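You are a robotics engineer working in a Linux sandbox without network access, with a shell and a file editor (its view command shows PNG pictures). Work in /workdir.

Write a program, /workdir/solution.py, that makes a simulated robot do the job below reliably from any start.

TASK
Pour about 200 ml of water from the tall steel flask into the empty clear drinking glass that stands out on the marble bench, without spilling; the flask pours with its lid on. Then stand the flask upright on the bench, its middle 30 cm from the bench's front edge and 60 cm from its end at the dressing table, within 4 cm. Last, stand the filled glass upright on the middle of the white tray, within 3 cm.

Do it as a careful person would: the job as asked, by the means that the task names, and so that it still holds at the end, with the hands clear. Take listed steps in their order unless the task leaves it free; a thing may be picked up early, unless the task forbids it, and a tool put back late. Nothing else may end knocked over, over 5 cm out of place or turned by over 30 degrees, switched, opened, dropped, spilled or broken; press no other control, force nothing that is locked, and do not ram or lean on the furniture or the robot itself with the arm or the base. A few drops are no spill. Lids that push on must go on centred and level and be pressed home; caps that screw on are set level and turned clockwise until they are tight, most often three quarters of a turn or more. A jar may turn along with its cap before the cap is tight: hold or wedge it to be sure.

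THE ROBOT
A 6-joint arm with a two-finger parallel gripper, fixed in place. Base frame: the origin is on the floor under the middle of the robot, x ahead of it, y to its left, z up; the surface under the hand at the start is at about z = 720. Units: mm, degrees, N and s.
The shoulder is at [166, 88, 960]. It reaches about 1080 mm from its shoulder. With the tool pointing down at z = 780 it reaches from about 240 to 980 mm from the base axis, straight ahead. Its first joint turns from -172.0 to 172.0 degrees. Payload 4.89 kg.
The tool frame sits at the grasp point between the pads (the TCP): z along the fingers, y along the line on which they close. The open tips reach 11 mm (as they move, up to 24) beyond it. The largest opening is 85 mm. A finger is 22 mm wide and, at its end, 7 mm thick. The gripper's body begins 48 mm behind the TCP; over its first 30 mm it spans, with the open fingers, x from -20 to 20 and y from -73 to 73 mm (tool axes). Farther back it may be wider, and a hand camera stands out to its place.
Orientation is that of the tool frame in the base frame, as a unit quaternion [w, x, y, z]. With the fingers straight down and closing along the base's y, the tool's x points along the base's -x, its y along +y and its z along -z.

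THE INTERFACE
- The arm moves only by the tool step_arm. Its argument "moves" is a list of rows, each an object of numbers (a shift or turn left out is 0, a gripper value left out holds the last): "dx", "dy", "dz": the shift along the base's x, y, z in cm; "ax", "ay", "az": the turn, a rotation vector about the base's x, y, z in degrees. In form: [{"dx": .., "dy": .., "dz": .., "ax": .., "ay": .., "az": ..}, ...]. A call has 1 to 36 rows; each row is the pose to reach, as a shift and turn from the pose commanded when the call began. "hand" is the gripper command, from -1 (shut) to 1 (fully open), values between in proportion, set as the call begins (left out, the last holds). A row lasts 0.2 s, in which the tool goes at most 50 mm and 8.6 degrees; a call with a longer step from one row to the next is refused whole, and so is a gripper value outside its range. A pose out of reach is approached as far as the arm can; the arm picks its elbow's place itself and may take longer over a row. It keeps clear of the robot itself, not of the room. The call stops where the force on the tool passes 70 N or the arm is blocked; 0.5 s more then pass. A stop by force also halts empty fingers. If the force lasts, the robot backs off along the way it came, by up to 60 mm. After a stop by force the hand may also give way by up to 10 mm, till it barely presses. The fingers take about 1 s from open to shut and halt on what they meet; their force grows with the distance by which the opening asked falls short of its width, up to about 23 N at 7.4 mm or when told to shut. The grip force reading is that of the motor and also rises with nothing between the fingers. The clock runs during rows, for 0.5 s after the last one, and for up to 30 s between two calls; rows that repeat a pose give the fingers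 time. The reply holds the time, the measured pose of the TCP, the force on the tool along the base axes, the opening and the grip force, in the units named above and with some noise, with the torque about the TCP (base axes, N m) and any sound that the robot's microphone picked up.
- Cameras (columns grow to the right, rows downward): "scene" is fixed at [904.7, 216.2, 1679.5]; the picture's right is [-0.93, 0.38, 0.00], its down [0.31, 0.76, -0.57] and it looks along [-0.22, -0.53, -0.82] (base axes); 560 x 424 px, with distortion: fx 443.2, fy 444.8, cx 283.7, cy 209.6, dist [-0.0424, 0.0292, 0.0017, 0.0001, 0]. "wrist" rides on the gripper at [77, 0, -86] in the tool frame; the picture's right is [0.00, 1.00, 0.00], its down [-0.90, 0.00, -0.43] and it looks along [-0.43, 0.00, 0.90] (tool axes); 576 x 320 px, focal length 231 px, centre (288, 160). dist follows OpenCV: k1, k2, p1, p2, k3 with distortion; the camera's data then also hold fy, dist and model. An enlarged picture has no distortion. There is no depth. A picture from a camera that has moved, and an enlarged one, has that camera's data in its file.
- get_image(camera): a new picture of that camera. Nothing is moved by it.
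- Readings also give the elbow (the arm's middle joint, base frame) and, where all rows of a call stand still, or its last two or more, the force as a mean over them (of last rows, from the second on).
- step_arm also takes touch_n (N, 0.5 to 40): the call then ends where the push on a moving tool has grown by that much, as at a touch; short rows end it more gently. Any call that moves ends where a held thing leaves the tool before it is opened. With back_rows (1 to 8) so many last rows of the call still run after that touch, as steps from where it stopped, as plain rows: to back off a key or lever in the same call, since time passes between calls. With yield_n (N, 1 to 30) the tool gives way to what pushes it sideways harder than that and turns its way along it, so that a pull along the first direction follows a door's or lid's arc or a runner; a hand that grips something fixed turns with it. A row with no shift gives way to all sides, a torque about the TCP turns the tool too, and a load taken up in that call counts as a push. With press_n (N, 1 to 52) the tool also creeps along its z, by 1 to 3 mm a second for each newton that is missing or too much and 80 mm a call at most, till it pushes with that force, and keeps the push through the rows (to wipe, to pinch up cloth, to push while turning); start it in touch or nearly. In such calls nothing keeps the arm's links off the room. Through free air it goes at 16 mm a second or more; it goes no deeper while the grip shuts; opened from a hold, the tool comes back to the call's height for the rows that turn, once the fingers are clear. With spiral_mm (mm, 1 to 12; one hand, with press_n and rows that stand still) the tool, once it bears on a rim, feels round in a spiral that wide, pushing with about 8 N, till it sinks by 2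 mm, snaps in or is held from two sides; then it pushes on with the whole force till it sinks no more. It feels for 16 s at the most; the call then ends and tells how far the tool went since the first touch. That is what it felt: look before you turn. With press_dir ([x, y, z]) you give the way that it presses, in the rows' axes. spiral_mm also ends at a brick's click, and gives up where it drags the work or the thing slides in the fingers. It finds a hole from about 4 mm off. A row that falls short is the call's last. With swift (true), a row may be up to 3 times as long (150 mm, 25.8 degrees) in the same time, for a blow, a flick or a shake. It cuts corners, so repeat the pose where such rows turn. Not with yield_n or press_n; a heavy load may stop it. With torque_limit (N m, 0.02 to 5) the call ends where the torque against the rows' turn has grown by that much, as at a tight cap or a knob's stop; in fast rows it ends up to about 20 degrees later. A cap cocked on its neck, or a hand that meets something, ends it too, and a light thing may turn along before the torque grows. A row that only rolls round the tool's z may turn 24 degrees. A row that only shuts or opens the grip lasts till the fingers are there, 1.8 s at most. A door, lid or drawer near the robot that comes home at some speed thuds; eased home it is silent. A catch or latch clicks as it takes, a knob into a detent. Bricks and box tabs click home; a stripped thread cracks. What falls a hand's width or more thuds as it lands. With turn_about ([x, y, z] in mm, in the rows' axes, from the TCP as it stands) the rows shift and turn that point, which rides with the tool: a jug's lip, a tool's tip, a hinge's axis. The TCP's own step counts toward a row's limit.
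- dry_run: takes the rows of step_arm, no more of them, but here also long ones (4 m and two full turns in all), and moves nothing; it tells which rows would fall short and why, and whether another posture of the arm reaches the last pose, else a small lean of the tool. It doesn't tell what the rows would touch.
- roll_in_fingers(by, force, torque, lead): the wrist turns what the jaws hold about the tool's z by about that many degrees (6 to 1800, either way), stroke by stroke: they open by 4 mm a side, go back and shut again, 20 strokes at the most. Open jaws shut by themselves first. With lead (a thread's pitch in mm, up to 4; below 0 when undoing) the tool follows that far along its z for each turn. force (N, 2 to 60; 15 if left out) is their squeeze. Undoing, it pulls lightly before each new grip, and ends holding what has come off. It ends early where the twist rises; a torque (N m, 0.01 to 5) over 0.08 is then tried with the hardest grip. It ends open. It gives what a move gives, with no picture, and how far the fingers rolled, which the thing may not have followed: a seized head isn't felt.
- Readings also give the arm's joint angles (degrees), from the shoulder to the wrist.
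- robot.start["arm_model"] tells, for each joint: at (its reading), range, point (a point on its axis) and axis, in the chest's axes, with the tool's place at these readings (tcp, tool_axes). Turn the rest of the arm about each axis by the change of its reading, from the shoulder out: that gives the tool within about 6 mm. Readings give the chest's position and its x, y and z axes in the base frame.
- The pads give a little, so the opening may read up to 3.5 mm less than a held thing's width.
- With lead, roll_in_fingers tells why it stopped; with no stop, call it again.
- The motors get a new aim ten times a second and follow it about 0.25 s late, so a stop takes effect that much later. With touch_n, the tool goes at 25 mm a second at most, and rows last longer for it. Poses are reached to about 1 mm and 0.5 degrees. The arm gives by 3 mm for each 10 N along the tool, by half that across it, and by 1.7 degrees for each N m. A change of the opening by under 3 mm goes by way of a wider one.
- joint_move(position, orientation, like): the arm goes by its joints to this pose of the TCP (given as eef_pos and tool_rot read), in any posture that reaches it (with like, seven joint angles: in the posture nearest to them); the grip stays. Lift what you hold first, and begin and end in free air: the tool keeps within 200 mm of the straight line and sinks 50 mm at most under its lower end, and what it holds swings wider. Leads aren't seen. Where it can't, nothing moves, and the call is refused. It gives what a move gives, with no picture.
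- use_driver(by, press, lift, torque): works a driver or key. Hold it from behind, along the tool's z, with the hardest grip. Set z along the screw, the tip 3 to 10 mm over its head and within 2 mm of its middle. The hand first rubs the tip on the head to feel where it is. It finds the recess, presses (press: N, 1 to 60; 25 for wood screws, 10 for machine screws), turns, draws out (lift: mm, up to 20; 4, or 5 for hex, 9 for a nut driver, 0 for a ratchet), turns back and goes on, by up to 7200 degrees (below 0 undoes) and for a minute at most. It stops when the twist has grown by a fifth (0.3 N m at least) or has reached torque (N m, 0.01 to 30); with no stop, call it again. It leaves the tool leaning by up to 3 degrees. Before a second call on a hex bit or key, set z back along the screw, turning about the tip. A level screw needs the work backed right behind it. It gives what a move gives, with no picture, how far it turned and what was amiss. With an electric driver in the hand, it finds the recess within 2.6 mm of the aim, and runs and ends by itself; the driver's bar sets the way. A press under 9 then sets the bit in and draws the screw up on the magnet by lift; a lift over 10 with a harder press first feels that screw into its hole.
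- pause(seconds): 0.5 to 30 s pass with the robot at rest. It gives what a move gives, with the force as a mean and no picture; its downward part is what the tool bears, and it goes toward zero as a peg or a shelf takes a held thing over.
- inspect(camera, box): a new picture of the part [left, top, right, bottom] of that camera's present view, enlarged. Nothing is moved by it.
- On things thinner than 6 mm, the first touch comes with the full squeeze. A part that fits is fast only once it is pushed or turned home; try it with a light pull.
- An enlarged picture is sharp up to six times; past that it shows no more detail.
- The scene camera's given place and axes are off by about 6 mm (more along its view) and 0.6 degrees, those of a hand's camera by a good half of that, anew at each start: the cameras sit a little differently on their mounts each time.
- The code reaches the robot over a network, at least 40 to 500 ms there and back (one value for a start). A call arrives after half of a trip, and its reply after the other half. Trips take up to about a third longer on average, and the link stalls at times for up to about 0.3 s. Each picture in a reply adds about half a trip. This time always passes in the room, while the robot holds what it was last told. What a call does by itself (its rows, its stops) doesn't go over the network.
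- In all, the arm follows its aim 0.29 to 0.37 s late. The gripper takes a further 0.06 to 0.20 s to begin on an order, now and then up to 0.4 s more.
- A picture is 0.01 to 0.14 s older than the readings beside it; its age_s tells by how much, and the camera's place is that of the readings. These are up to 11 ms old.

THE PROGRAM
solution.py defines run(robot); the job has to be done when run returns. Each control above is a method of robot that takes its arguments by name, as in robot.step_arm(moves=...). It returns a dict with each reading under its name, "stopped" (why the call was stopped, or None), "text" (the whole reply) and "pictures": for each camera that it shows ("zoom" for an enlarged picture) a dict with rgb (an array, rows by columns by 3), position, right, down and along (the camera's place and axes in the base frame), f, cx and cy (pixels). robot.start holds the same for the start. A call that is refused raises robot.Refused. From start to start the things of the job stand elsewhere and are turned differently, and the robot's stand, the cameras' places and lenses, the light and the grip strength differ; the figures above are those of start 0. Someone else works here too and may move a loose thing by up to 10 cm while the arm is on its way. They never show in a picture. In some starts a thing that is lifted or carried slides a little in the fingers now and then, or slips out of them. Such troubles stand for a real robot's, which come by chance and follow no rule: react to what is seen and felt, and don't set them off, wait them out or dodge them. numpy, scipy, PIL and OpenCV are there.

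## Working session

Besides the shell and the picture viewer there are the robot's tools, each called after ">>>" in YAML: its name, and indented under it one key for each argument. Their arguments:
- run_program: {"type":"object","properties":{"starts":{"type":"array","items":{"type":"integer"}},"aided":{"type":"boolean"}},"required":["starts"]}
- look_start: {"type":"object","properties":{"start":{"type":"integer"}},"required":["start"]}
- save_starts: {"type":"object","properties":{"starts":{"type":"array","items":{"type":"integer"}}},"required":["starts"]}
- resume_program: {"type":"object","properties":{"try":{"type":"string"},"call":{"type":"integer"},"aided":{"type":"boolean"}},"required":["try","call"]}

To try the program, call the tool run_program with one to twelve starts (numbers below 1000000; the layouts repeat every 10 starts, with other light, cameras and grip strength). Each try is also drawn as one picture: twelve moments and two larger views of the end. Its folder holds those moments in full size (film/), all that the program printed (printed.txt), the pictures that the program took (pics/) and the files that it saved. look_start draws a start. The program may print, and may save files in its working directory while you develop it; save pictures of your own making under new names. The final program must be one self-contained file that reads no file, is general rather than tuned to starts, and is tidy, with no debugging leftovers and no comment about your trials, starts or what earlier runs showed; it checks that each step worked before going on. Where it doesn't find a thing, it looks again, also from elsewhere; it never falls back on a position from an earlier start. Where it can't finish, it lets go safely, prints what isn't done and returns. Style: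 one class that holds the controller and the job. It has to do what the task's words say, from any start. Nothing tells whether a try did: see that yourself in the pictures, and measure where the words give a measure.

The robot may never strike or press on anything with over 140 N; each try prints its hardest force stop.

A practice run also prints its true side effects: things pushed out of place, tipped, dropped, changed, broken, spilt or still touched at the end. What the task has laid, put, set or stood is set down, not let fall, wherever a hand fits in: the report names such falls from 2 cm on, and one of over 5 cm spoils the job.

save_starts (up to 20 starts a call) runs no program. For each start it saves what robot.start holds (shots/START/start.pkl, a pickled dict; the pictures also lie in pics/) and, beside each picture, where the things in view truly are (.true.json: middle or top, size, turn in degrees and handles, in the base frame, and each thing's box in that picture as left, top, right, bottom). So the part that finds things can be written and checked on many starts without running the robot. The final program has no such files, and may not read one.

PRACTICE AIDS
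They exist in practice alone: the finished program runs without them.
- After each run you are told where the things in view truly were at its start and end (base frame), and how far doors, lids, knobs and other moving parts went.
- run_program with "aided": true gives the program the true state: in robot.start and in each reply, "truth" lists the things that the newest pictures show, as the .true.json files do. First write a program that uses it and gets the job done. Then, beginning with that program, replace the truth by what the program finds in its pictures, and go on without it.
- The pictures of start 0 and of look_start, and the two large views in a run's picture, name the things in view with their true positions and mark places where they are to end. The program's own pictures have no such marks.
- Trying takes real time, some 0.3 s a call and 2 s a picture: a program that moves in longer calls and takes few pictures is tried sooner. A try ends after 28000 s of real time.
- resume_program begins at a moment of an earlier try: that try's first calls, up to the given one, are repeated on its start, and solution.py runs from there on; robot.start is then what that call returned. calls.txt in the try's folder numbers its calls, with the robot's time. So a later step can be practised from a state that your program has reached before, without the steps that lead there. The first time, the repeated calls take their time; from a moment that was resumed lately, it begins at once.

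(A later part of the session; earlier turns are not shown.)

View /workdir/pics/m_scene1.png

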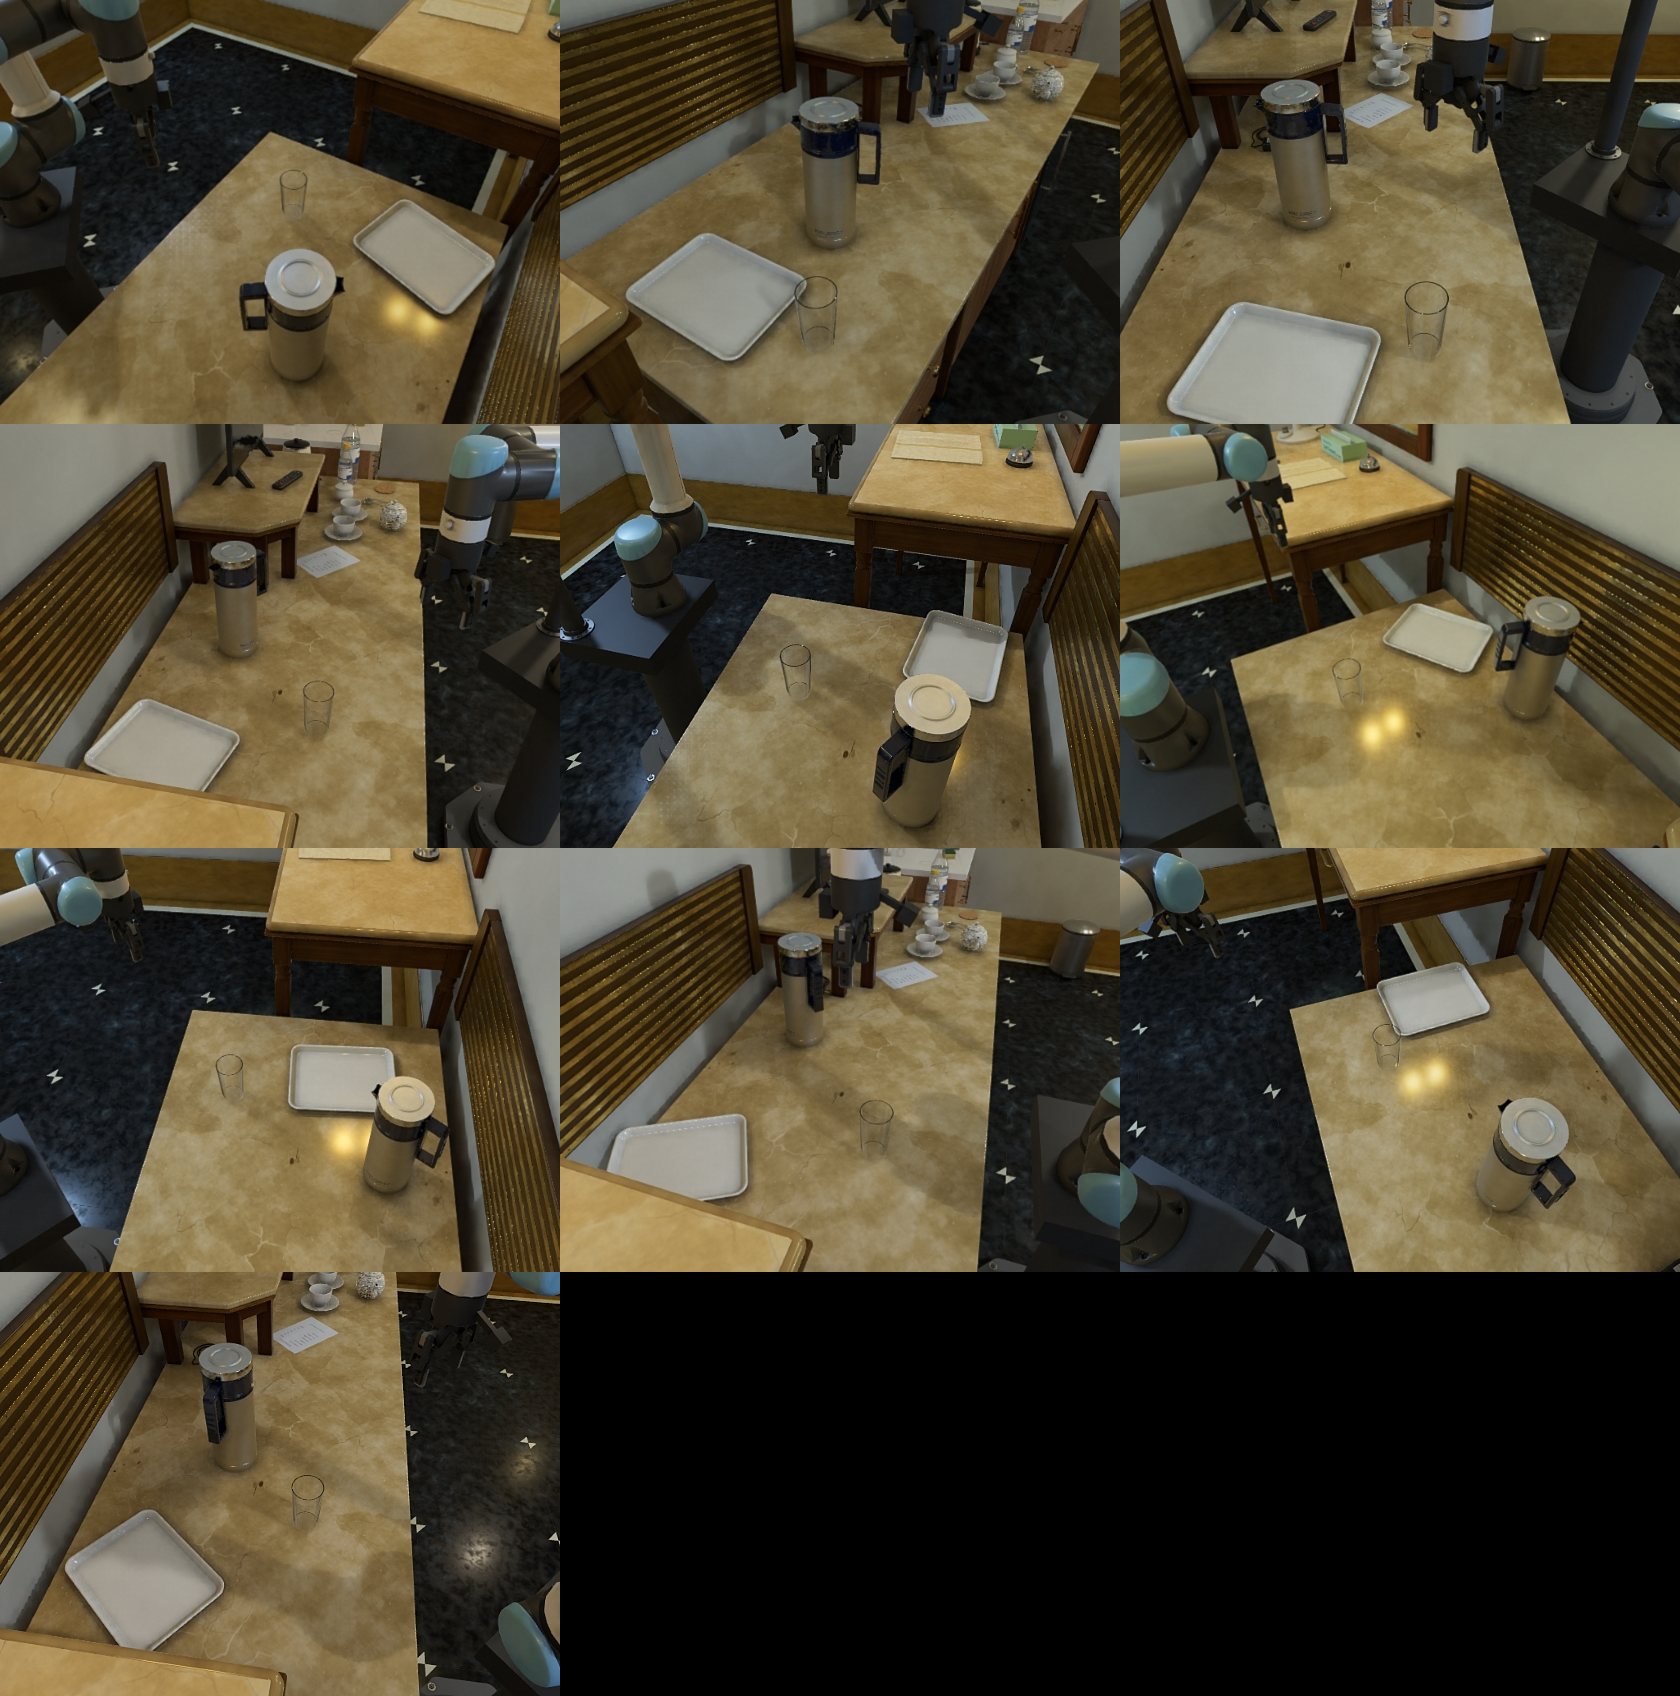

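View /workdir/runs/002_start9/pics/000_scene.png

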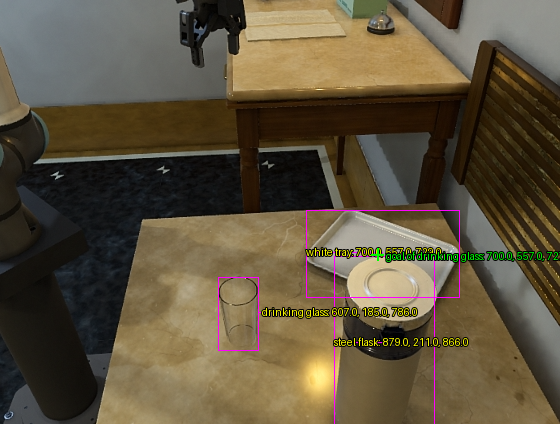

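View /workdir/runs/003_start4/pics/000_scene.png

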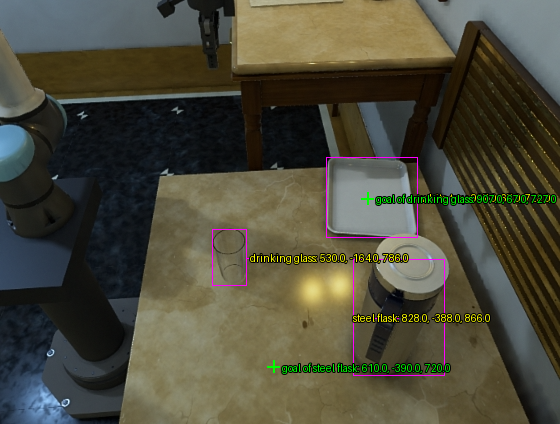

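```bash
mkdir -p /workdir/dev; cd /workdir; cat > dev/base.py <<'EOF'
import numpy as np, pickle, cv2
from scipy.spatial.transform import Rotation as Rot
def q2R(q): return Rot.from_quat([q[1],q[2],q[3],q[0]]).as_matrix()
def R2q(R):
    q=Rot.from_matrix(R).as_quat(); return [float(q[3]),float(q[0]),float(q[1]),float(q[2])]
def unit(v): v=np.asarray(v,float); return v/np.linalg.norm(v)
def frame(z,xhint):
    z=unit(z); x=np.asarray(xhint,float); x=unit(x-z*(x@z)); return np.stack([x,np.cross(z,x),z],1)
def hd(a): a=np.radians(a); return np.array([np.cos(a),np.sin(a),0.])
UP=np.array([0,0,1.])
class Dev:
    def __init__(s,robot):
        s.r=robot; s.last=robot.start; s.sync(); s.n=0; s.log=[]
    def sync(s):
        s.p=np.array(s.last['eef_pos'],float); s.R=q2R(s.last['tool_rot'])
    def truth(s,rep=None):
        t=(rep or s.last).get('truth')
        if isinstance(t,dict): t=t['things']
        return {x['name']:x for x in t}
    def rows(s,poses):
        out=[]
        for p,R in poses:
            d=(p-s.p)/10; a=np.degrees(Rot.from_matrix(R@s.R.T).as_rotvec())
            out.append(dict(dx=d[0],dy=d[1],dz=d[2],ax=a[0],ay=a[1],az=a[2]))
        return [{k:float(v) for k,v in r.items()} for r in out]
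    def path(s,poses,**kw):
        for i in range(0,len(poses),36):
            ch=poses[i:i+36]
            s.last=s.r.step_arm(moves=s.rows(ch),**kw)
            if s.last['stopped']:
                print('STOP',s.last['stopped']); s.sync(); break
            s.p,s.R=ch[-1]
        return s.last
    def line(s,p,R=None,v=40,w=7):
        R=s.R if R is None else R; p=np.asarray(p,float)
        rv=Rot.from_matrix(R@s.R.T).as_rotvec()
        n=max(1,int(np.ceil(max(np.linalg.norm(p-s.p)/v,np.degrees(np.linalg.norm(rv))/w))))
        return [(s.p+(p-s.p)*k/n,Rot.from_rotvec(rv*k/n).as_matrix()@s.R) for k in range(1,n+1)]
    def go(s,p,R=None,v=40,w=7,**kw): return s.path(s.line(p,R,v,w),**kw)
    def hand(s,h,n=5): return s.path([(s.p,s.R)]*n,hand=h)
    def show(s,tag='',rep=None):
        r=rep or s.last
        print(tag,{k:r[k] for k in ('t','eef_pos','contact_force','moment','grip_width','grasp_force','joint angles') if k in r})
    def snap(s,cam,name,box=None):
        r=s.r.inspect(camera=cam,box=box) if box else s.r.get_image(camera=cam)
        pic=r['pictures']['zoom' if box else cam]
        pickle.dump(pic,open(name+'.pkl','wb')); cv2.imwrite(name+'.png',pic['rgb'][...,::-1])
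        return r
EOF
cat > solution.py <<'EOF'
import sys; sys.path.insert(0,'/workdir/dev')
from base import *
def run(robot):
    d=Dev(robot); T=d.truth(); print(robot.start['truth'])
    b=T['steel flask']['box']
    r=d.snap('scene','z_flask',[b[0]-15,b[1]-30,b[2]+15,b[3]+10]); print(r['text'], r.keys(), r['pictures']['zoom']['rgb'].shape)
    b=T['drinking glass']['box']
    d.snap('scene','z_glass',[b[0]-15,b[1]-15,b[2]+15,b[3]+15])
    c=np.array(T['flask lid']['centre']); yaw=T['steel flask']['yaw']
    # side view
    for k,(az,dist,z,pitch) in enumerate([(yaw-90,200,900,0),(yaw-45,230,900,0),(yaw,250,900,0)]):
        zt=-hd(az)*np.cos(np.radians(pitch))-UP*np.sin(np.radians(pitch))
        R=frame(zt,UP)
        p=c+hd(az)*dist; p[2]=z
        R=Rot.from_rotvec(R[:,1]*np.radians(15)).as_matrix()@R
        if k==0:
            pp=p.copy(); pp[2]=1150
            print(robot.dry_run(moves=d.rows([(pp,R)]))['text'])
            r=robot.joint_move(position=list(pp),orientation=R2q(R)); print(r['text']); d.last=r; d.sync()
            p[2]=950
        d.go(p,R); print(d.last['text'], d.last['pictures'].keys())
        d.snap('wrist',f'w{k}')
        d.snap('wrist',f'wz{k}',[188,20,388,220])
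        d.snap('scene',f's{k}')
EOF
```

```text
(no output)
```

>>> run_program:
  starts: [0]
  aided: true

```text
start 0: the program crashed; ended at 0 s after 0 calls; force stops 0; side effects: none; picture: runs/004_start0/film.png
truly, at the start (base frame, mm): steel flask middle [631.0, -515.0, 866.0], turned 167.0 degrees; drinking glass middle [739.0, -122.0, 786.0], turned -9.0 degrees; marble bench top [605.0, -456.0, 720.0], turned -135.0 degrees; white tray middle [1027.0, -339.0, 729.0], turned -152.0 degrees; flask lid middle [646.0, -519.0, 1012.0], turned 167.0 degrees
truly, at the end (base frame, mm): steel flask middle [631.0, -515.0, 866.0], turned 167.0 degrees; drinking glass middle [739.0, -122.0, 786.0], turned -9.0 degrees; marble bench top [605.0, -456.0, 720.0], turned -135.0 degrees; white tray middle [1027.0, -339.0, 729.0], turned -152.0 degrees; flask lid middle [646.0, -519.0, 1012.0], turned 167.0 degrees
[{'name': 'steel flask', 'centre': [631.0, -515.0, 866.0], 'size': [180.0, 114.0, 292.0], 'yaw': 167.0, 'tilt': 0, 'foot_top_z': [720.0, 1012.0], 'handles': [[549.0, -497.0, 933.0]]}, {'name': 'drinking glass', 'centre': [739.0, -122.0, 786.0], 'size': [71.0, 71.0, 132.0], 'yaw': -9.0, 'tilt': 0, 'foot_top_z': [720.0, 852.0]}, {'name': 'marble bench', 'top': [605.0, -456.0, 720.0], 'size': [1200.0, 770.0], 'yaw': -135.0}, {'name': 'white tray', 'centre': [1027.0, -339.0, 729.0], 'size': [231.0, 297.0, 19.0], 'yaw': -152.0, 'tilt': 0, 'foot_top_z': [720.0, 739.0]}, {'name': 'flask lid', 'centre': [646.0, -519.0, 1012.0], 'size': [117.0, 117.0, 44.0], 'yaw': 167.0, 'tilt': 0, 'foot_top_z': [990.0, 1034.0]}]
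Traceback (most recent call last):
  File "solution.py", line 5, in run
    b=T['steel flask']['box']
      ~~~~~~~~~~~~~~~~^^^^^^^
KeyError: 'box'
```

```bash
cd /workdir; cat > dev/kin.py <<'EOF'
import numpy as np
from scipy.spatial.transform import Rotation as Rot
def axrot(a,t):
    K=np.array([[0,-a[2],a[1]],[a[2],0,-a[0]],[-a[1],a[0],0]]); return np.eye(3)+np.sin(t)*K+(1-np.cos(t))*K@K
class Kin:
    def __init__(s,start):
        m=start['arm_model']; s.idx=[0,1,3,4,5,6]
        s.at=np.array(m['at'])[s.idx]; s.rng=np.array(m['range'])[s.idx]
        o=np.array(start['chest position']); A=np.array(start['chest axes']).T
        s.pt=np.array(m['point'])[s.idx]@A.T+o; s.ax=np.array(m['axis'])[s.idx]@A.T
        s.ax/=np.linalg.norm(s.ax,axis=1)[:,None]
        s.tcp=A@np.array(m['tcp'])+o; s.R0=A@np.array(m['tool_axes']).T
    def fk(s,q):
        R=np.eye(3); t=np.zeros(3); P=[];A=[]
        for i in range(6):
            P.append(R@s.pt[i]+t); A.append(R@s.ax[i])
            Ri=axrot(s.ax[i],np.radians(q[i]-s.at[i])); t=t+R@(s.pt[i]-Ri@s.pt[i]); R=R@Ri
        return R@s.tcp+t,R@s.R0,np.array(P),np.array(A)
    def ik(s,p,R,q):
        q=np.array(q,float)
        for it in range(100):
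            t,Rt,P,A=s.fk(q)
            e=np.r_[p-t,200*Rot.from_matrix(R@Rt.T).as_rotvec()]
            if np.linalg.norm(e)<0.05: return q
            J=np.r_[np.cross(A,t-P).T,200*A.T]
            dq=np.degrees(J.T@np.linalg.solve(J@J.T+25*np.eye(6),e)); q+=dq*min(1,20/np.abs(dq).max())
        return None
    def allik(s,p,R,n=40):
        rg=np.random.default_rng(0); out=[]
        for k in range(n):
            q0=rg.uniform(s.rng[:,0],s.rng[:,1]); q0[0]=np.degrees(np.arctan2(p[1],p[0]));q0[1]=10;q0[2]=80
            q=s.ik(p,R,q0)
            if q is None: continue
            q=(q-s.rng.mean(1)+180)%360-180+s.rng.mean(1)
            if (q<s.rng[:,0]).any() or (q>s.rng[:,1]).any(): continue
            if not any(np.abs(q-o).max()<1 for o in out): out.append(q)
        return out
    def seven(s,q): return [float(x) for x in (q[0],q[1],0,q[2],q[3],q[4],q[5])]
EOF
python3 -c "
import sys; sys.path.insert(0,'dev')
from base import *; from kin import *
np.set_printoptions(precision=1,suppress=True)
for i in range(10):
    s=pickle.load(open(f'shots/{i}/start.pkl','rb')); k=Kin(s)
    t,R,P,A=k.fk([0,0,90,90,90,0]); print(t,P.tolist() if i<0 else P.round(1).ravel(), k.rng.ravel() if i<2 else '')
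s=pickle.load(open(f'shots/0/start.pkl','rb')); k=Kin(s)
c=np.array([646,-519,950.])
for az in (77,122,167,212):
    print(az,k.allik(c+hd(az)*220,frame(-hd(az),UP)))
"

```

```text
[ 552.1  134.1 1142.9] [  60.1    0.   960.    60.1  138.1  960.    60.1    7.  1385.   452.1
    7.1 1384.9  452.1  134.1 1384.9  552.1  134.1 1284.9] [-170.  170.  -95.  112.    2.  164.  -66.  273. -170.  170. -175.  175.]
[ 552.   134.1 1143.1] [  60.1    0.   960.1   60.1  138.1  960.1   60.1    7.  1385.1  452.1
    7.  1385.1  452.1  134.  1385.1  552.   134.1 1285.1] [-170.  170.  -95.  112.    2.  164.  -66.  273. -170.  170. -175.  175.]
[ 552.   134.1 1143. ] [  60.     0.   960.    60.   138.1  960.    60.     7.  1385.   452.
    7.1 1385.   452.   134.1 1385.   552.   134.1 1285.1] 
[ 552.1  134.3 1142.9] [  60.1    0.2  959.9   60.   138.2  959.9   60.1    7.2 1384.9  452.1
    7.3 1384.9  452.   134.4 1384.9  552.1  134.3 1284.9] 
[ 552.2  133.9 1143.1] [  60.2   -0.   960.1   60.2  137.9  960.1   60.1    7.  1385.1  452.2
    6.9 1385.1  452.2  134.  1385.1  552.2  133.9 1285.2] 
[ 552.  134. 1143.] [  60.1    0.   960.    60.1  138.   960.    60.     7.  1385.   452.1
    7.  1385.1  452.1  133.9 1385.1  552.   134.  1285.1] 
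[ 552.1  134.1 1143. ] [  60.1    0.   960.    60.   138.   960.    60.1    7.  1385.   452.1
    7.1 1385.   452.   134.2 1385.   552.1  134.1 1285. ] 
[ 551.9  134.  1142.8] [  59.9   -0.1  959.9   59.9  137.9  959.9   60.     6.9 1384.9  452.
    6.9 1384.9  451.9  133.9 1384.9  552.   133.9 1284.9] 
[ 552.1  133.8 1143. ] [  60.1   -0.2  960.    60.   137.8  960.    60.1    6.8 1385.   452.1
    6.8 1385.   452.1  133.9 1385.   552.1  133.8 1285. ] 
[ 552.  134. 1143.] [  60.     0.   960.    60.   138.   960.    60.     7.  1385.   452.
    6.9 1385.   452.   134.  1385.   552.   134.  1285. ] 
77 []
122 [array([ -42.1,   15.3,  129.4,   54.7, -106. ,    0. ])]
167 [array([-89.8,  22.9, 117.4,  50.2, -13.2,  -0. ])]
212 [array([-85.5,  67.2,  33.8,  11. ,  27.5,   0. ])]
```

```bash
cd /workdir; cat > solution.py <<'EOF'
import sys; sys.path.insert(0,'/workdir/dev')
from base import *
from kin import *
def run(robot):
    d=Dev(robot); T=d.truth(); K=Kin(robot.start)
    r=d.snap('scene','z_flask',[215,65,335,205]); print(r['text'], r.keys(), r['pictures']['zoom']['rgb'].shape)
    d.snap('scene','z_glass',[265,270,330,340])
    c=np.array(T['flask lid']['centre']); yaw=T['steel flask']['yaw']
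    for k,(az,dist,z,pitch) in enumerate([(yaw-90,260,1010,45),(yaw-45,230,960,45),(yaw,230,960,45),(yaw,20,1200,90),(yaw-110,230,1060,45)]):
        zt=-hd(az)*np.cos(np.radians(pitch))-UP*np.sin(np.radians(pitch))
        R=frame(zt,hd(az))
        p=c+hd(az)*dist; p[2]=z
        if k>=3: d.go(np.r_[d.p[:2],1200])
        if k==4: d.go(np.r_[p[:2],1200],R)
        print(robot.dry_run(moves=d.rows([(p,R)]))['text'])
        d.go(p,R); print(d.last['text'], d.last['pictures'].keys())
        d.snap('wrist',f'w{k}')
        d.snap('wrist',f'wz{k}',[168,0,408,240])
EOF
```

```text
(no output)
```

>>> run_program:
  starts: [0]
  aided: true

```text
start 0: the program ran to its end; ended at 21 s after 25 calls; force stops 0; side effects: none; picture: runs/005_start0/film.png
truly, at the start (base frame, mm): steel flask middle [631.0, -515.0, 866.0], turned 167.0 degrees; drinking glass middle [739.0, -122.0, 786.0], turned -9.0 degrees; marble bench top [605.0, -456.0, 720.0], turned -135.0 degrees; white tray middle [1027.0, -339.0, 729.0], turned -152.0 degrees; flask lid middle [646.0, -519.0, 1012.0], turned 167.0 degrees
truly, at the end (base frame, mm): steel flask middle [631.0, -515.0, 866.0], turned 167.0 degrees; drinking glass middle [739.0, -122.0, 786.0], turned -9.0 degrees; marble bench top [605.0, -456.0, 720.0], turned -135.0 degrees; white tray middle [1027.0, -339.0, 729.0], turned -152.0 degrees; flask lid middle [646.0, -519.0, 1012.0], turned 167.0 degrees
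2.99 times; it has an f, cx and cy of its own dict_keys(['stopped', 'text', '2.99 times; it has an f, cx and cy of its own', 'truth', 'pictures']) (420, 560, 3)
every row is in reach
t: 4.2
eef_pos: [705.1, -266.4, 1008.7]
tool_rot: [0.238, 0.722, 0.575, -0.301]
contact_force: [0.0, 0.0, -0.9]
moment: [0.02, 0.01, -0.02]
grip_width: 85.3
grasp_force: 0.1
joint angles: [-19.4, 31.0, 0.0, 82.5, 119.9, 134.8, 80.8]
elbow: [270.3, -69.7, 1324.3]
joints allow a turn about the tool's z of: [90.0, -250.0]
chest position: [0.2, -0.0, 960.0]
chest axes: [[1.0, 0.0, -0.0001], [0.0, 1.0, 0.0], [0.0001, 0.0, 1.0]] dict_keys([])
every row is in reach
t: 6.5
eef_pos: [524.1, -324.3, 959.5]
tool_rot: [0.335, 0.448, 0.808, -0.185]
contact_force: [-0.1, 1.0, 0.5]
moment: [0.0, 0.0, 0.01]
grip_width: 85.3
grasp_force: 0.1
joint angles: [-44.5, 11.8, 0.0, 131.7, 187.7, 99.5, 9.7]
elbow: [126.6, -57.6, 1377.9]
joints allow a turn about the tool's z of: [160.0, -180.0]
chest position: [0.1, -0.0, 960.0]
chest axes: [[1.0, 0.0, 0.0], [0.0, 1.0, 0.0], [0.0, 0.0, 1.0]] dict_keys([])
every row is in reach
t: 8.8
eef_pos: [421.1, -466.8, 960.7]
tool_rot: [0.381, 0.104, 0.918, -0.045]
contact_force: [-0.5, -0.2, -0.3]
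moment: [0.01, -0.01, 0.01]
grip_width: 85.3
grasp_force: 0.1
joint angles: [-82.1, 11.0, 0.0, 124.5, 155.4, 48.6, -61.6]
elbow: [80.4, -80.4, 1376.8]
joints allow a turn about the tool's z of: [230.0, -110.0]
chest position: [0.1, -0.1, 960.0]
chest axes: [[1.0, -0.0001, 0.0], [0.0001, 1.0, 0.0001], [0.0, -0.0001, 1.0]] dict_keys([])
every row is in reach
t: 13.5
eef_pos: [626.1, -516.2, 1199.5]
tool_rot: [0.0, 0.115, 0.993, 0.001]
contact_force: [-0.2, -0.2, -0.5]
moment: [-0.03, -0.02, -0.01]
grip_width: 85.3
grasp_force: 0.0
joint angles: [-52.5, 48.0, 0.0, 11.7, 59.7, 89.9, -39.2]
elbow: [258.1, -245.9, 1245.8]
joints allow a turn about the tool's z of: [210.0, -130.0]
chest position: [0.1, -0.0, 960.0]
chest axes: [[1.0, 0.0001, 0.0001], [-0.0001, 1.0, -0.0001], [-0.0001, 0.0001, 1.0]] dict_keys([])
every row is in reach
t: 20.4
eef_pos: [763.5, -338.0, 1060.2]
tool_rot: [0.18, 0.791, 0.486, -0.325]
contact_force: [0.0, 0.0, 0.2]
moment: [0.01, 0.0, -0.01]
grip_width: 85.3
grasp_force: 0.2
joint angles: [-23.3, 46.2, 0.0, 45.1, 85.5, 133.3, 95.9]
elbow: [343.2, -115.0, 1254.2]
joints allow a turn about the tool's z of: [80.0, -270.0]
chest position: [0.0, 0.1, 960.0]
chest axes: [[1.0, 0.0, 0.0001], [0.0, 1.0, 0.0], [-0.0001, 0.0, 1.0]] dict_keys([])
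```

```bash
cd /workdir; ls runs/005_start0 runs/005_start0/*/ | head -80; cat > dev/mont.py <<'EOF'
import sys
from PIL import Image
out,n=sys.argv[1],int(sys.argv[2]); fs=sys.argv[3:]
sc=1
if fs[0].startswith('x'): sc=float(fs[0][1:]); fs=fs[1:]
ims=[Image.open(f).convert('RGB') for f in fs]
ims=[i.resize((int(i.width*sc),int(i.height*sc)),Image.LANCZOS) for i in ims]
w=max(i.width for i in ims);h=max(i.height for i in ims)
M=Image.new('RGB',(w*n,h*((len(ims)+n-1)//n)))
for i,im in enumerate(ims): M.paste(im,((i%n)*w,(i//n)*h))
M.save(out)
EOF
cd runs/005_start0; D=$(dirname $(find . -name z_flask.png)); python3 ../../dev/mont.py ../../pics/a.png 3 $D/z_flask.png $D/z_glass.png $D/w0.png $D/w1.png $D/w2.png $D/w3.png $D/w4.png $D/wz0.png $D/wz2.png
```

```text
runs/005_start0:
calls.txt
film
film.png
pics
printed.txt
solution.py
w0.pkl
w0.png
w1.pkl
w1.png
w2.pkl
w2.png
w3.pkl
w3.png
w4.pkl
w4.png
wz0.pkl
wz0.png
wz1.pkl
wz1.png
wz2.pkl
wz2.png
wz3.pkl
wz3.png
wz4.pkl
wz4.png
z_flask.pkl
z_flask.png
z_glass.pkl
z_glass.png

runs/005_start0/film/:
00_0s.png
01_0s.png
02_6s.png
03_6s.png
04_6s.png
05_13s.png
06_13s.png
07_19s.png
08_19s.png
09_19s.png
10_21s.png
11_21s.png

runs/005_start0/pics/:
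000_scene.json
000_scene.png
000_wrist.json
000_wrist.png
001_zoom.json
001_zoom.png
002_zoom.json
002_zoom.png
005_wrist.json
005_wrist.png
006_zoom.json
006_zoom.png
010_wrist.json
010_wrist.png
011_zoom.json
011_zoom.png
014_wrist.json
014_wrist.png
015_zoom.json
015_zoom.png
020_wrist.json
020_wrist.png
021_zoom.json
021_zoom.png
027_wrist.json
027_wrist.png
028_zoom.json
028_zoom.png
```

View /workdir/pics/a.png

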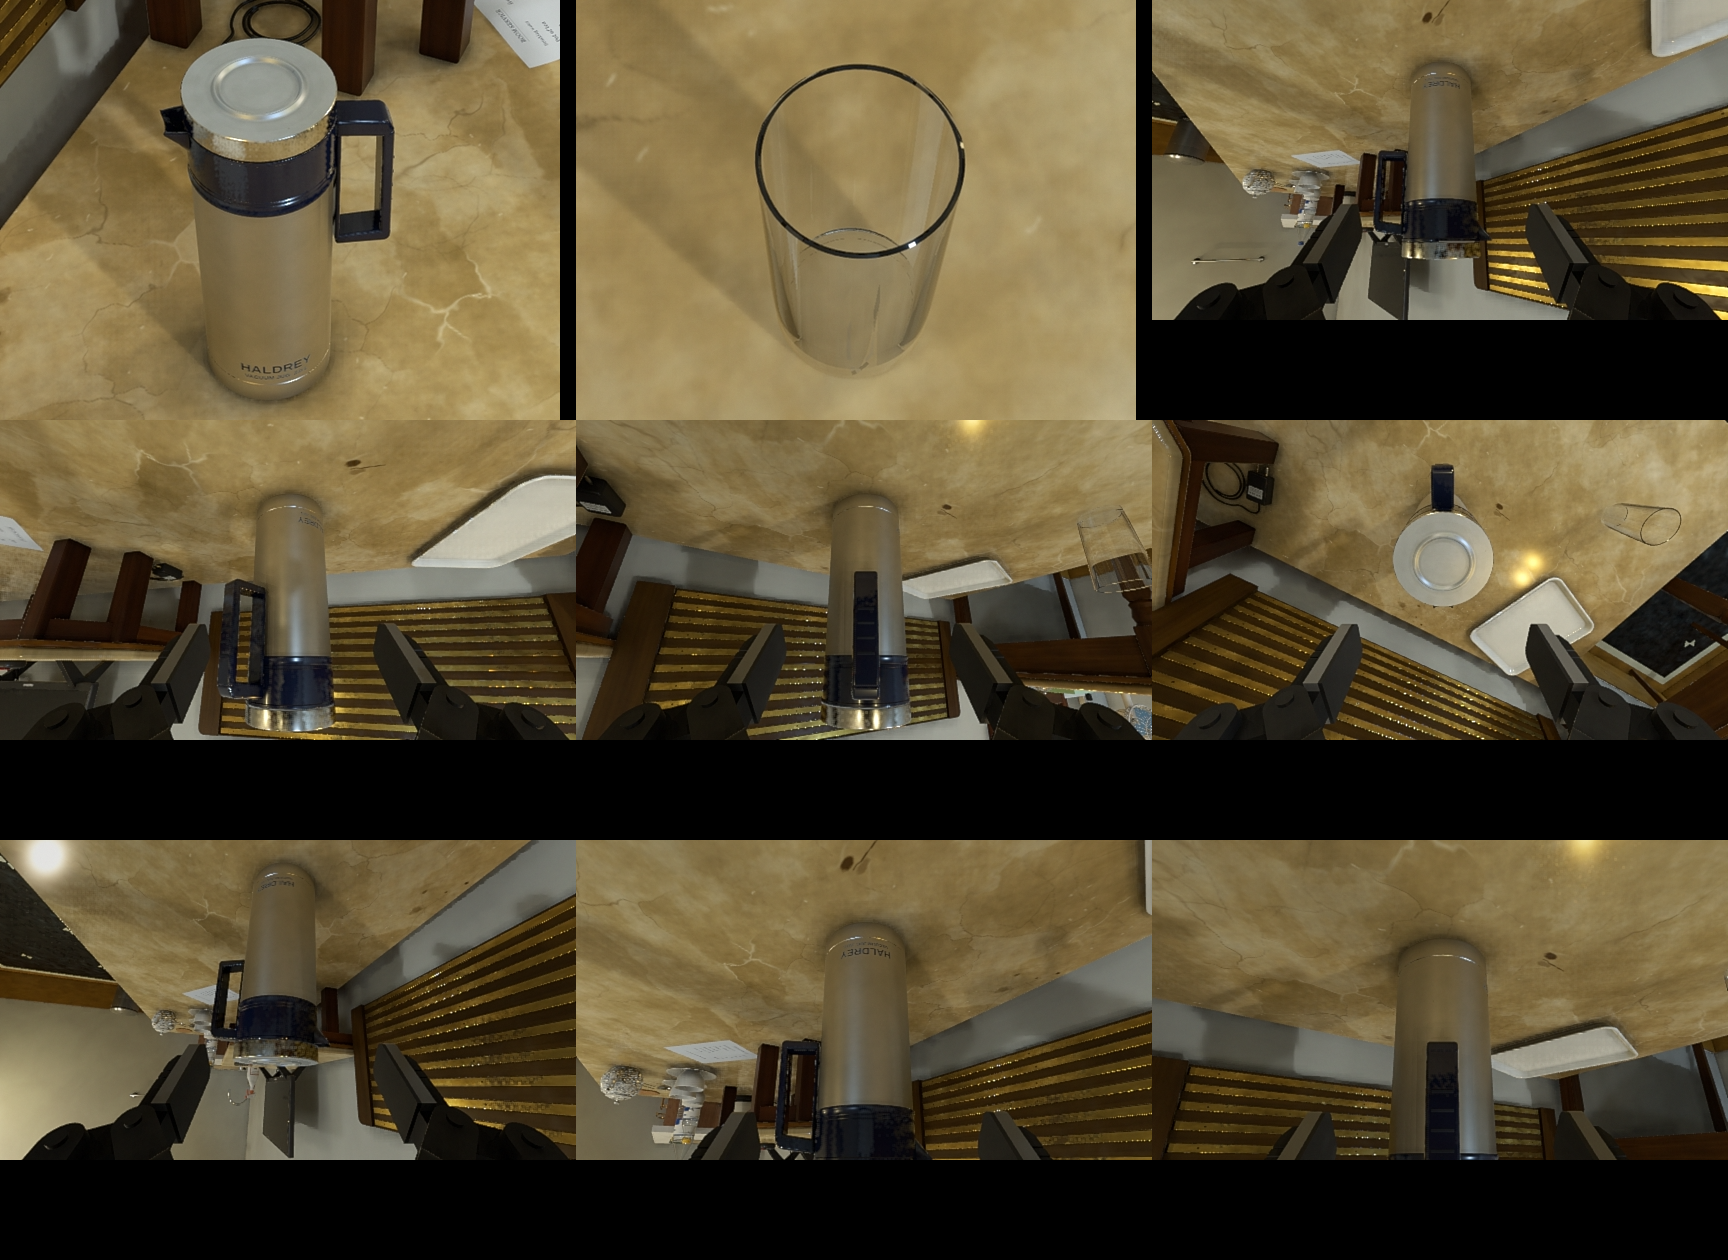

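```bash
cd /workdir; cat > dev/cam.py <<'EOF'
import numpy as np, cv2
def proj(pic,P):
    d=np.asarray(P,float)-pic['position']
    z=d@pic['along']; z=np.where(z>1,z,np.nan); x=d@pic['right']/z; y=d@pic['down']/z
    if pic.get('dist') is not None:
        k1,k2,p1,p2,k3=pic['dist']; r2=x*x+y*y; g=1+r2*(k1+r2*(k2+r2*k3))
        x,y=x*g+2*p1*x*y+p2*(r2+2*x*x),y*g+p1*(r2+2*y*y)+2*p2*x*y
    return np.stack([pic['f']*x+pic['cx'],pic.get('fy',pic['f'])*y+pic['cy']],-1)
def rect(pic,o,u,v,ur,vr,res):
    U,V=np.meshgrid(np.arange(ur[0],ur[1],res),np.arange(vr[1],vr[0],-res))
    uv=np.nan_to_num(proj(pic,np.asarray(o)+U[...,None]*u+V[...,None]*v),nan=-10).astype(np.float32)
    return cv2.remap(pic['rgb'],uv[...,0]-.5,uv[...,1]-.5,cv2.INTER_CUBIC)
def grid(im,ur,vr,res,step=20):
    im=im.copy()
    for u in range(int(np.ceil(ur[0]/step))*step,ur[1],step):
        x=int((u-ur[0])/res); im[::4,x]=(0,255,0); cv2.putText(im,str(u),(x+1,10),0,.33,(255,255,0),1)
    for v in range(int(np.ceil(vr[0]/step))*step,vr[1],step):
        y=int((vr[1]-v)/res)
        if y<len(im): im[y,::4]=(0,255,0); cv2.putText(im,str(v),(0,y-1),0,.33,(255,255,0),1)
    return im
EOF
python3 -c "
import sys; sys.path.insert(0,'dev')
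from base import *; from cam import *
D='runs/005_start0/'
L=lambda n:pickle.load(open(D+n+'.pkl','rb'))
g=lambda im:(255*(im/255.)**.55).astype(np.uint8)
o=np.array([646,-519,720.]); ur=(-100,130); vr=(-10,330)
ims=[grid(g(rect(L(n),o,hd(167),UP,ur,vr,.4)),ur,vr,.4) for n in ('w0','z_flask')]
ims.append(grid(g(rect(L('w2'),o+hd(167)*104,hd(257),UP,(-70,70),vr,.4)),(-70,70),vr,.4))
cv2.imwrite('pics/a.png',np.hstack(ims)[...,::-1])
print({k:v for k,v in L('wz0').items() if k!='rgb'})
"

```

```text
{'position': array([ 730.1, -154.2, 1014.6]), 'right': array([ 0.9751, -0.2218, -0.0022]), 'down': array([-0.0717, -0.3244,  0.9432]), 'along': array([-0.2098, -0.9195, -0.3322]), 'f': 308.2, 'cx': 288.0, 'cy': 213.3, 'age_s': 0.033}
```

View /workdir/pics/a.png

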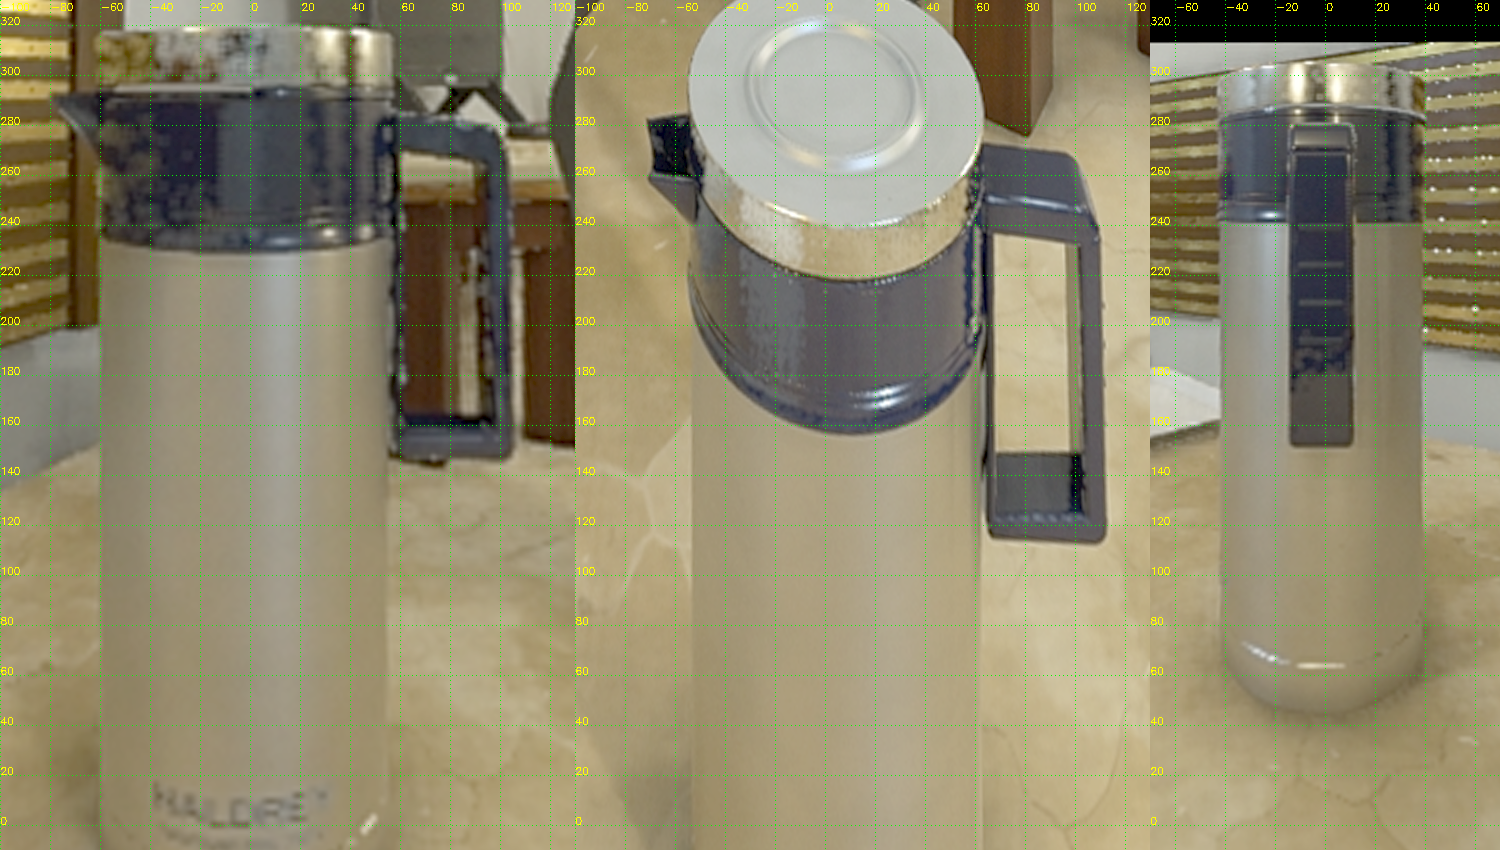

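```bash
cd /workdir; cat > solution.py <<'EOF'
import sys; sys.path.insert(0,'/workdir/dev')
from base import *
from kin import *
def flask(d):
    r=d.r.get_image(camera='scene'); T=d.truth(r); f=T['steel flask']; print('   flask',f['centre'],f['yaw'],f['tilt'],f['foot_top_z'],T.get('flask lid',{}).get('centre')); return T
def run(robot):
    d=Dev(robot); T=d.truth(); K=Kin(robot.start)
    f=T['steel flask']; yaw=f['yaw']; u=hd(yaw); c=np.array(f['centre'])-u*15.3; c[2]=720
    R=frame(-u,UP)
    p=c+u*200+UP*380
    qs=K.allik(p,R); print(qs)
    r=robot.joint_move(position=list(p),orientation=R2q(R),like=K.seven(qs[0])); print(r['text']); d.last=r; d.sync()
    for (uu,h) in [(97,213),(80,262),(80,165)]:
        T=flask(d); f=T['steel flask']; yaw=f['yaw']; u=hd(yaw); c=np.array(f['centre'])-u*15.3; c[2]=720; R=frame(-u,UP)
        d.go(c+u*200+UP*h,R,hand=0.3); d.snap('wrist',f'pre{h}')
        d.go(c+u*uu+UP*h,R,v=20); d.show('at')
        d.hand(-1,8); print(d.last['text']); d.snap('wrist',f'g{h}')
        p0=d.p.copy()
        for dz in (5,10,20,30):
            d.go(p0+UP*dz,v=3); d.show(f'up{dz}',robot.pause(seconds=1)); flask(d)
        d.snap('wrist',f'l{h}')
        d.go(p0,v=3); d.show('down'); flask(d)
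        d.hand(0.3); d.go(c+u*200+UP*h,R)
EOF
```

```text
(no output)
```

>>> run_program:
  starts: [2]
  aided: true

```text
start 2: the program ran to its end; ended at 80 s after 70 calls; force stops 1, the hardest at 73 N; side effects: flask tipped; spilled 22 ml or g; something was spilt; picture: runs/006_start2/film.png
truly, at the start (base frame, mm): steel flask middle [533.0, -567.0, 866.0], turned 136.0 degrees; drinking glass middle [629.0, -124.0, 786.0], turned -145.0 degrees; marble bench top [534.0, -456.0, 720.0], turned -135.0 degrees; white tray middle [838.0, -262.0, 729.0], turned 31.0 degrees
truly, at the end (base frame, mm): steel flask middle [403.0, -694.0, 771.0], turned -153.0 degrees; drinking glass middle [629.0, -124.0, 786.0], turned -145.0 degrees; marble bench top [534.0, -456.0, 720.0], turned -135.0 degrees; white tray middle [838.0, -262.0, 729.0], turned 31.0 degrees

   flask [500.0, -535.0, 879.0] 137.0 16 [713.0, 1044.0] [539.0, -573.0, 1015.0]
   flask [467.0, -507.0, 866.0] 139.0 0 [720.0, 1012.0] [479.0, -517.0, 1012.0]
at {'t': 58.2, 'eef_pos': [419.4, -465.3, 885.0], 'contact_force': [0.0, -0.3, -1.0], 'moment': [-0.02, 0.02, -0.02], 'grip_width': 55.9, 'grasp_force': 0.0, 'joint angles': [-82.2, 24.5, 0.0, 132.9, 67.4, -49.1, 0.1]}
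t: 61.2
eef_pos: [419.1, -465.2, 885.2]
tool_rot: [0.246, 0.663, -0.248, 0.663]
contact_force: [0.4, 0.6, 0.6]
mean force: [0.26, 0.46, 0.49]
moment: [-0.04, 0.26, 0.13]
grip_width: 27.2
grasp_force: 44.7
joint angles: [-82.4, 24.5, 0.0, 132.8, 67.3, -48.5, 0.1]
elbow: [89.9, -173.6, 1347.5]
joints allow a turn about the tool's z of: [170.0, -170.0]
chest position: [-0.1, 0.2, 960.0]
chest axes: [[1.0, 0.0, 0.0], [0.0, 1.0, 0.0], [0.0, 0.0, 1.0]]
up5 {'t': 64.0, 'eef_pos': [419.6, -465.6, 886.7], 'contact_force': [1.8, -1.3, -11.8], 'moment': [0.24, 0.3, -0.05], 'grip_width': 27.2, 'grasp_force': 45.2, 'joint angles': [-82.3, 23.8, 0.0, 132.5, 65.3, -48.7, -0.5]}
   flask [468.0, -508.0, 867.0] 139.0 1 [720.0, 1014.0] [481.0, -519.0, 1013.0]
up10 {'t': 66.7, 'eef_pos': [418.6, -464.9, 892.2], 'contact_force': [1.5, -0.2, -14.5], 'moment': [0.44, 0.37, 0.05], 'grip_width': 27.2, 'grasp_force': 45.0, 'joint angles': [-82.5, 22.7, 0.0, 132.4, 63.7, -48.4, -0.6]}
   flask [466.0, -506.0, 870.0] 139.0 4 [718.0, 1022.0] [485.0, -523.0, 1015.0]
up20 {'t': 69.9, 'eef_pos': [419.5, -464.8, 905.6], 'contact_force': [0.3, -1.1, -13.7], 'moment': [0.22, 0.48, -0.04], 'grip_width': 27.2, 'grasp_force': 44.9, 'joint angles': [-82.3, 20.7, 0.0, 132.3, 62.4, -48.6, -0.4]}
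   flask [464.0, -504.0, 877.0] 139.0 12 [715.0, 1039.0] [500.0, -534.0, 1016.0]
up30 {'t': 73.3, 'eef_pos': [418.9, -464.3, 915.5], 'contact_force': [1.7, -0.3, -14.1], 'moment': [0.38, 0.36, -0.01], 'grip_width': 27.2, 'grasp_force': 44.5, 'joint angles': [-82.5, 19.2, 0.0, 132.3, 61.2, -48.2, 0.0]}
   flask [461.0, -500.0, 880.0] 139.0 22 [711.0, 1050.0] [513.0, -546.0, 1010.0]
STOP stopped in row 10: the force on the tool passed its limit at 73 N (the readings are from after the stop); the commanded pose is now the measured one
down {'t': 76.2, 'eef_pos': [414.3, -465.2, 908.2], 'contact_force': [-5.9, 3.1, 14.1], 'moment': [-0.23, -0.13, -0.01], 'grip_width': 27.0, 'grasp_force': 44.6, 'joint angles': [-83.2, 23.1, 0.0, 134.5, 73.5, -47.6, 4.4]}
   flask [458.0, -502.0, 880.0] 140.0 22 [710.0, 1051.0] [508.0, -550.0, 1010.0]
```

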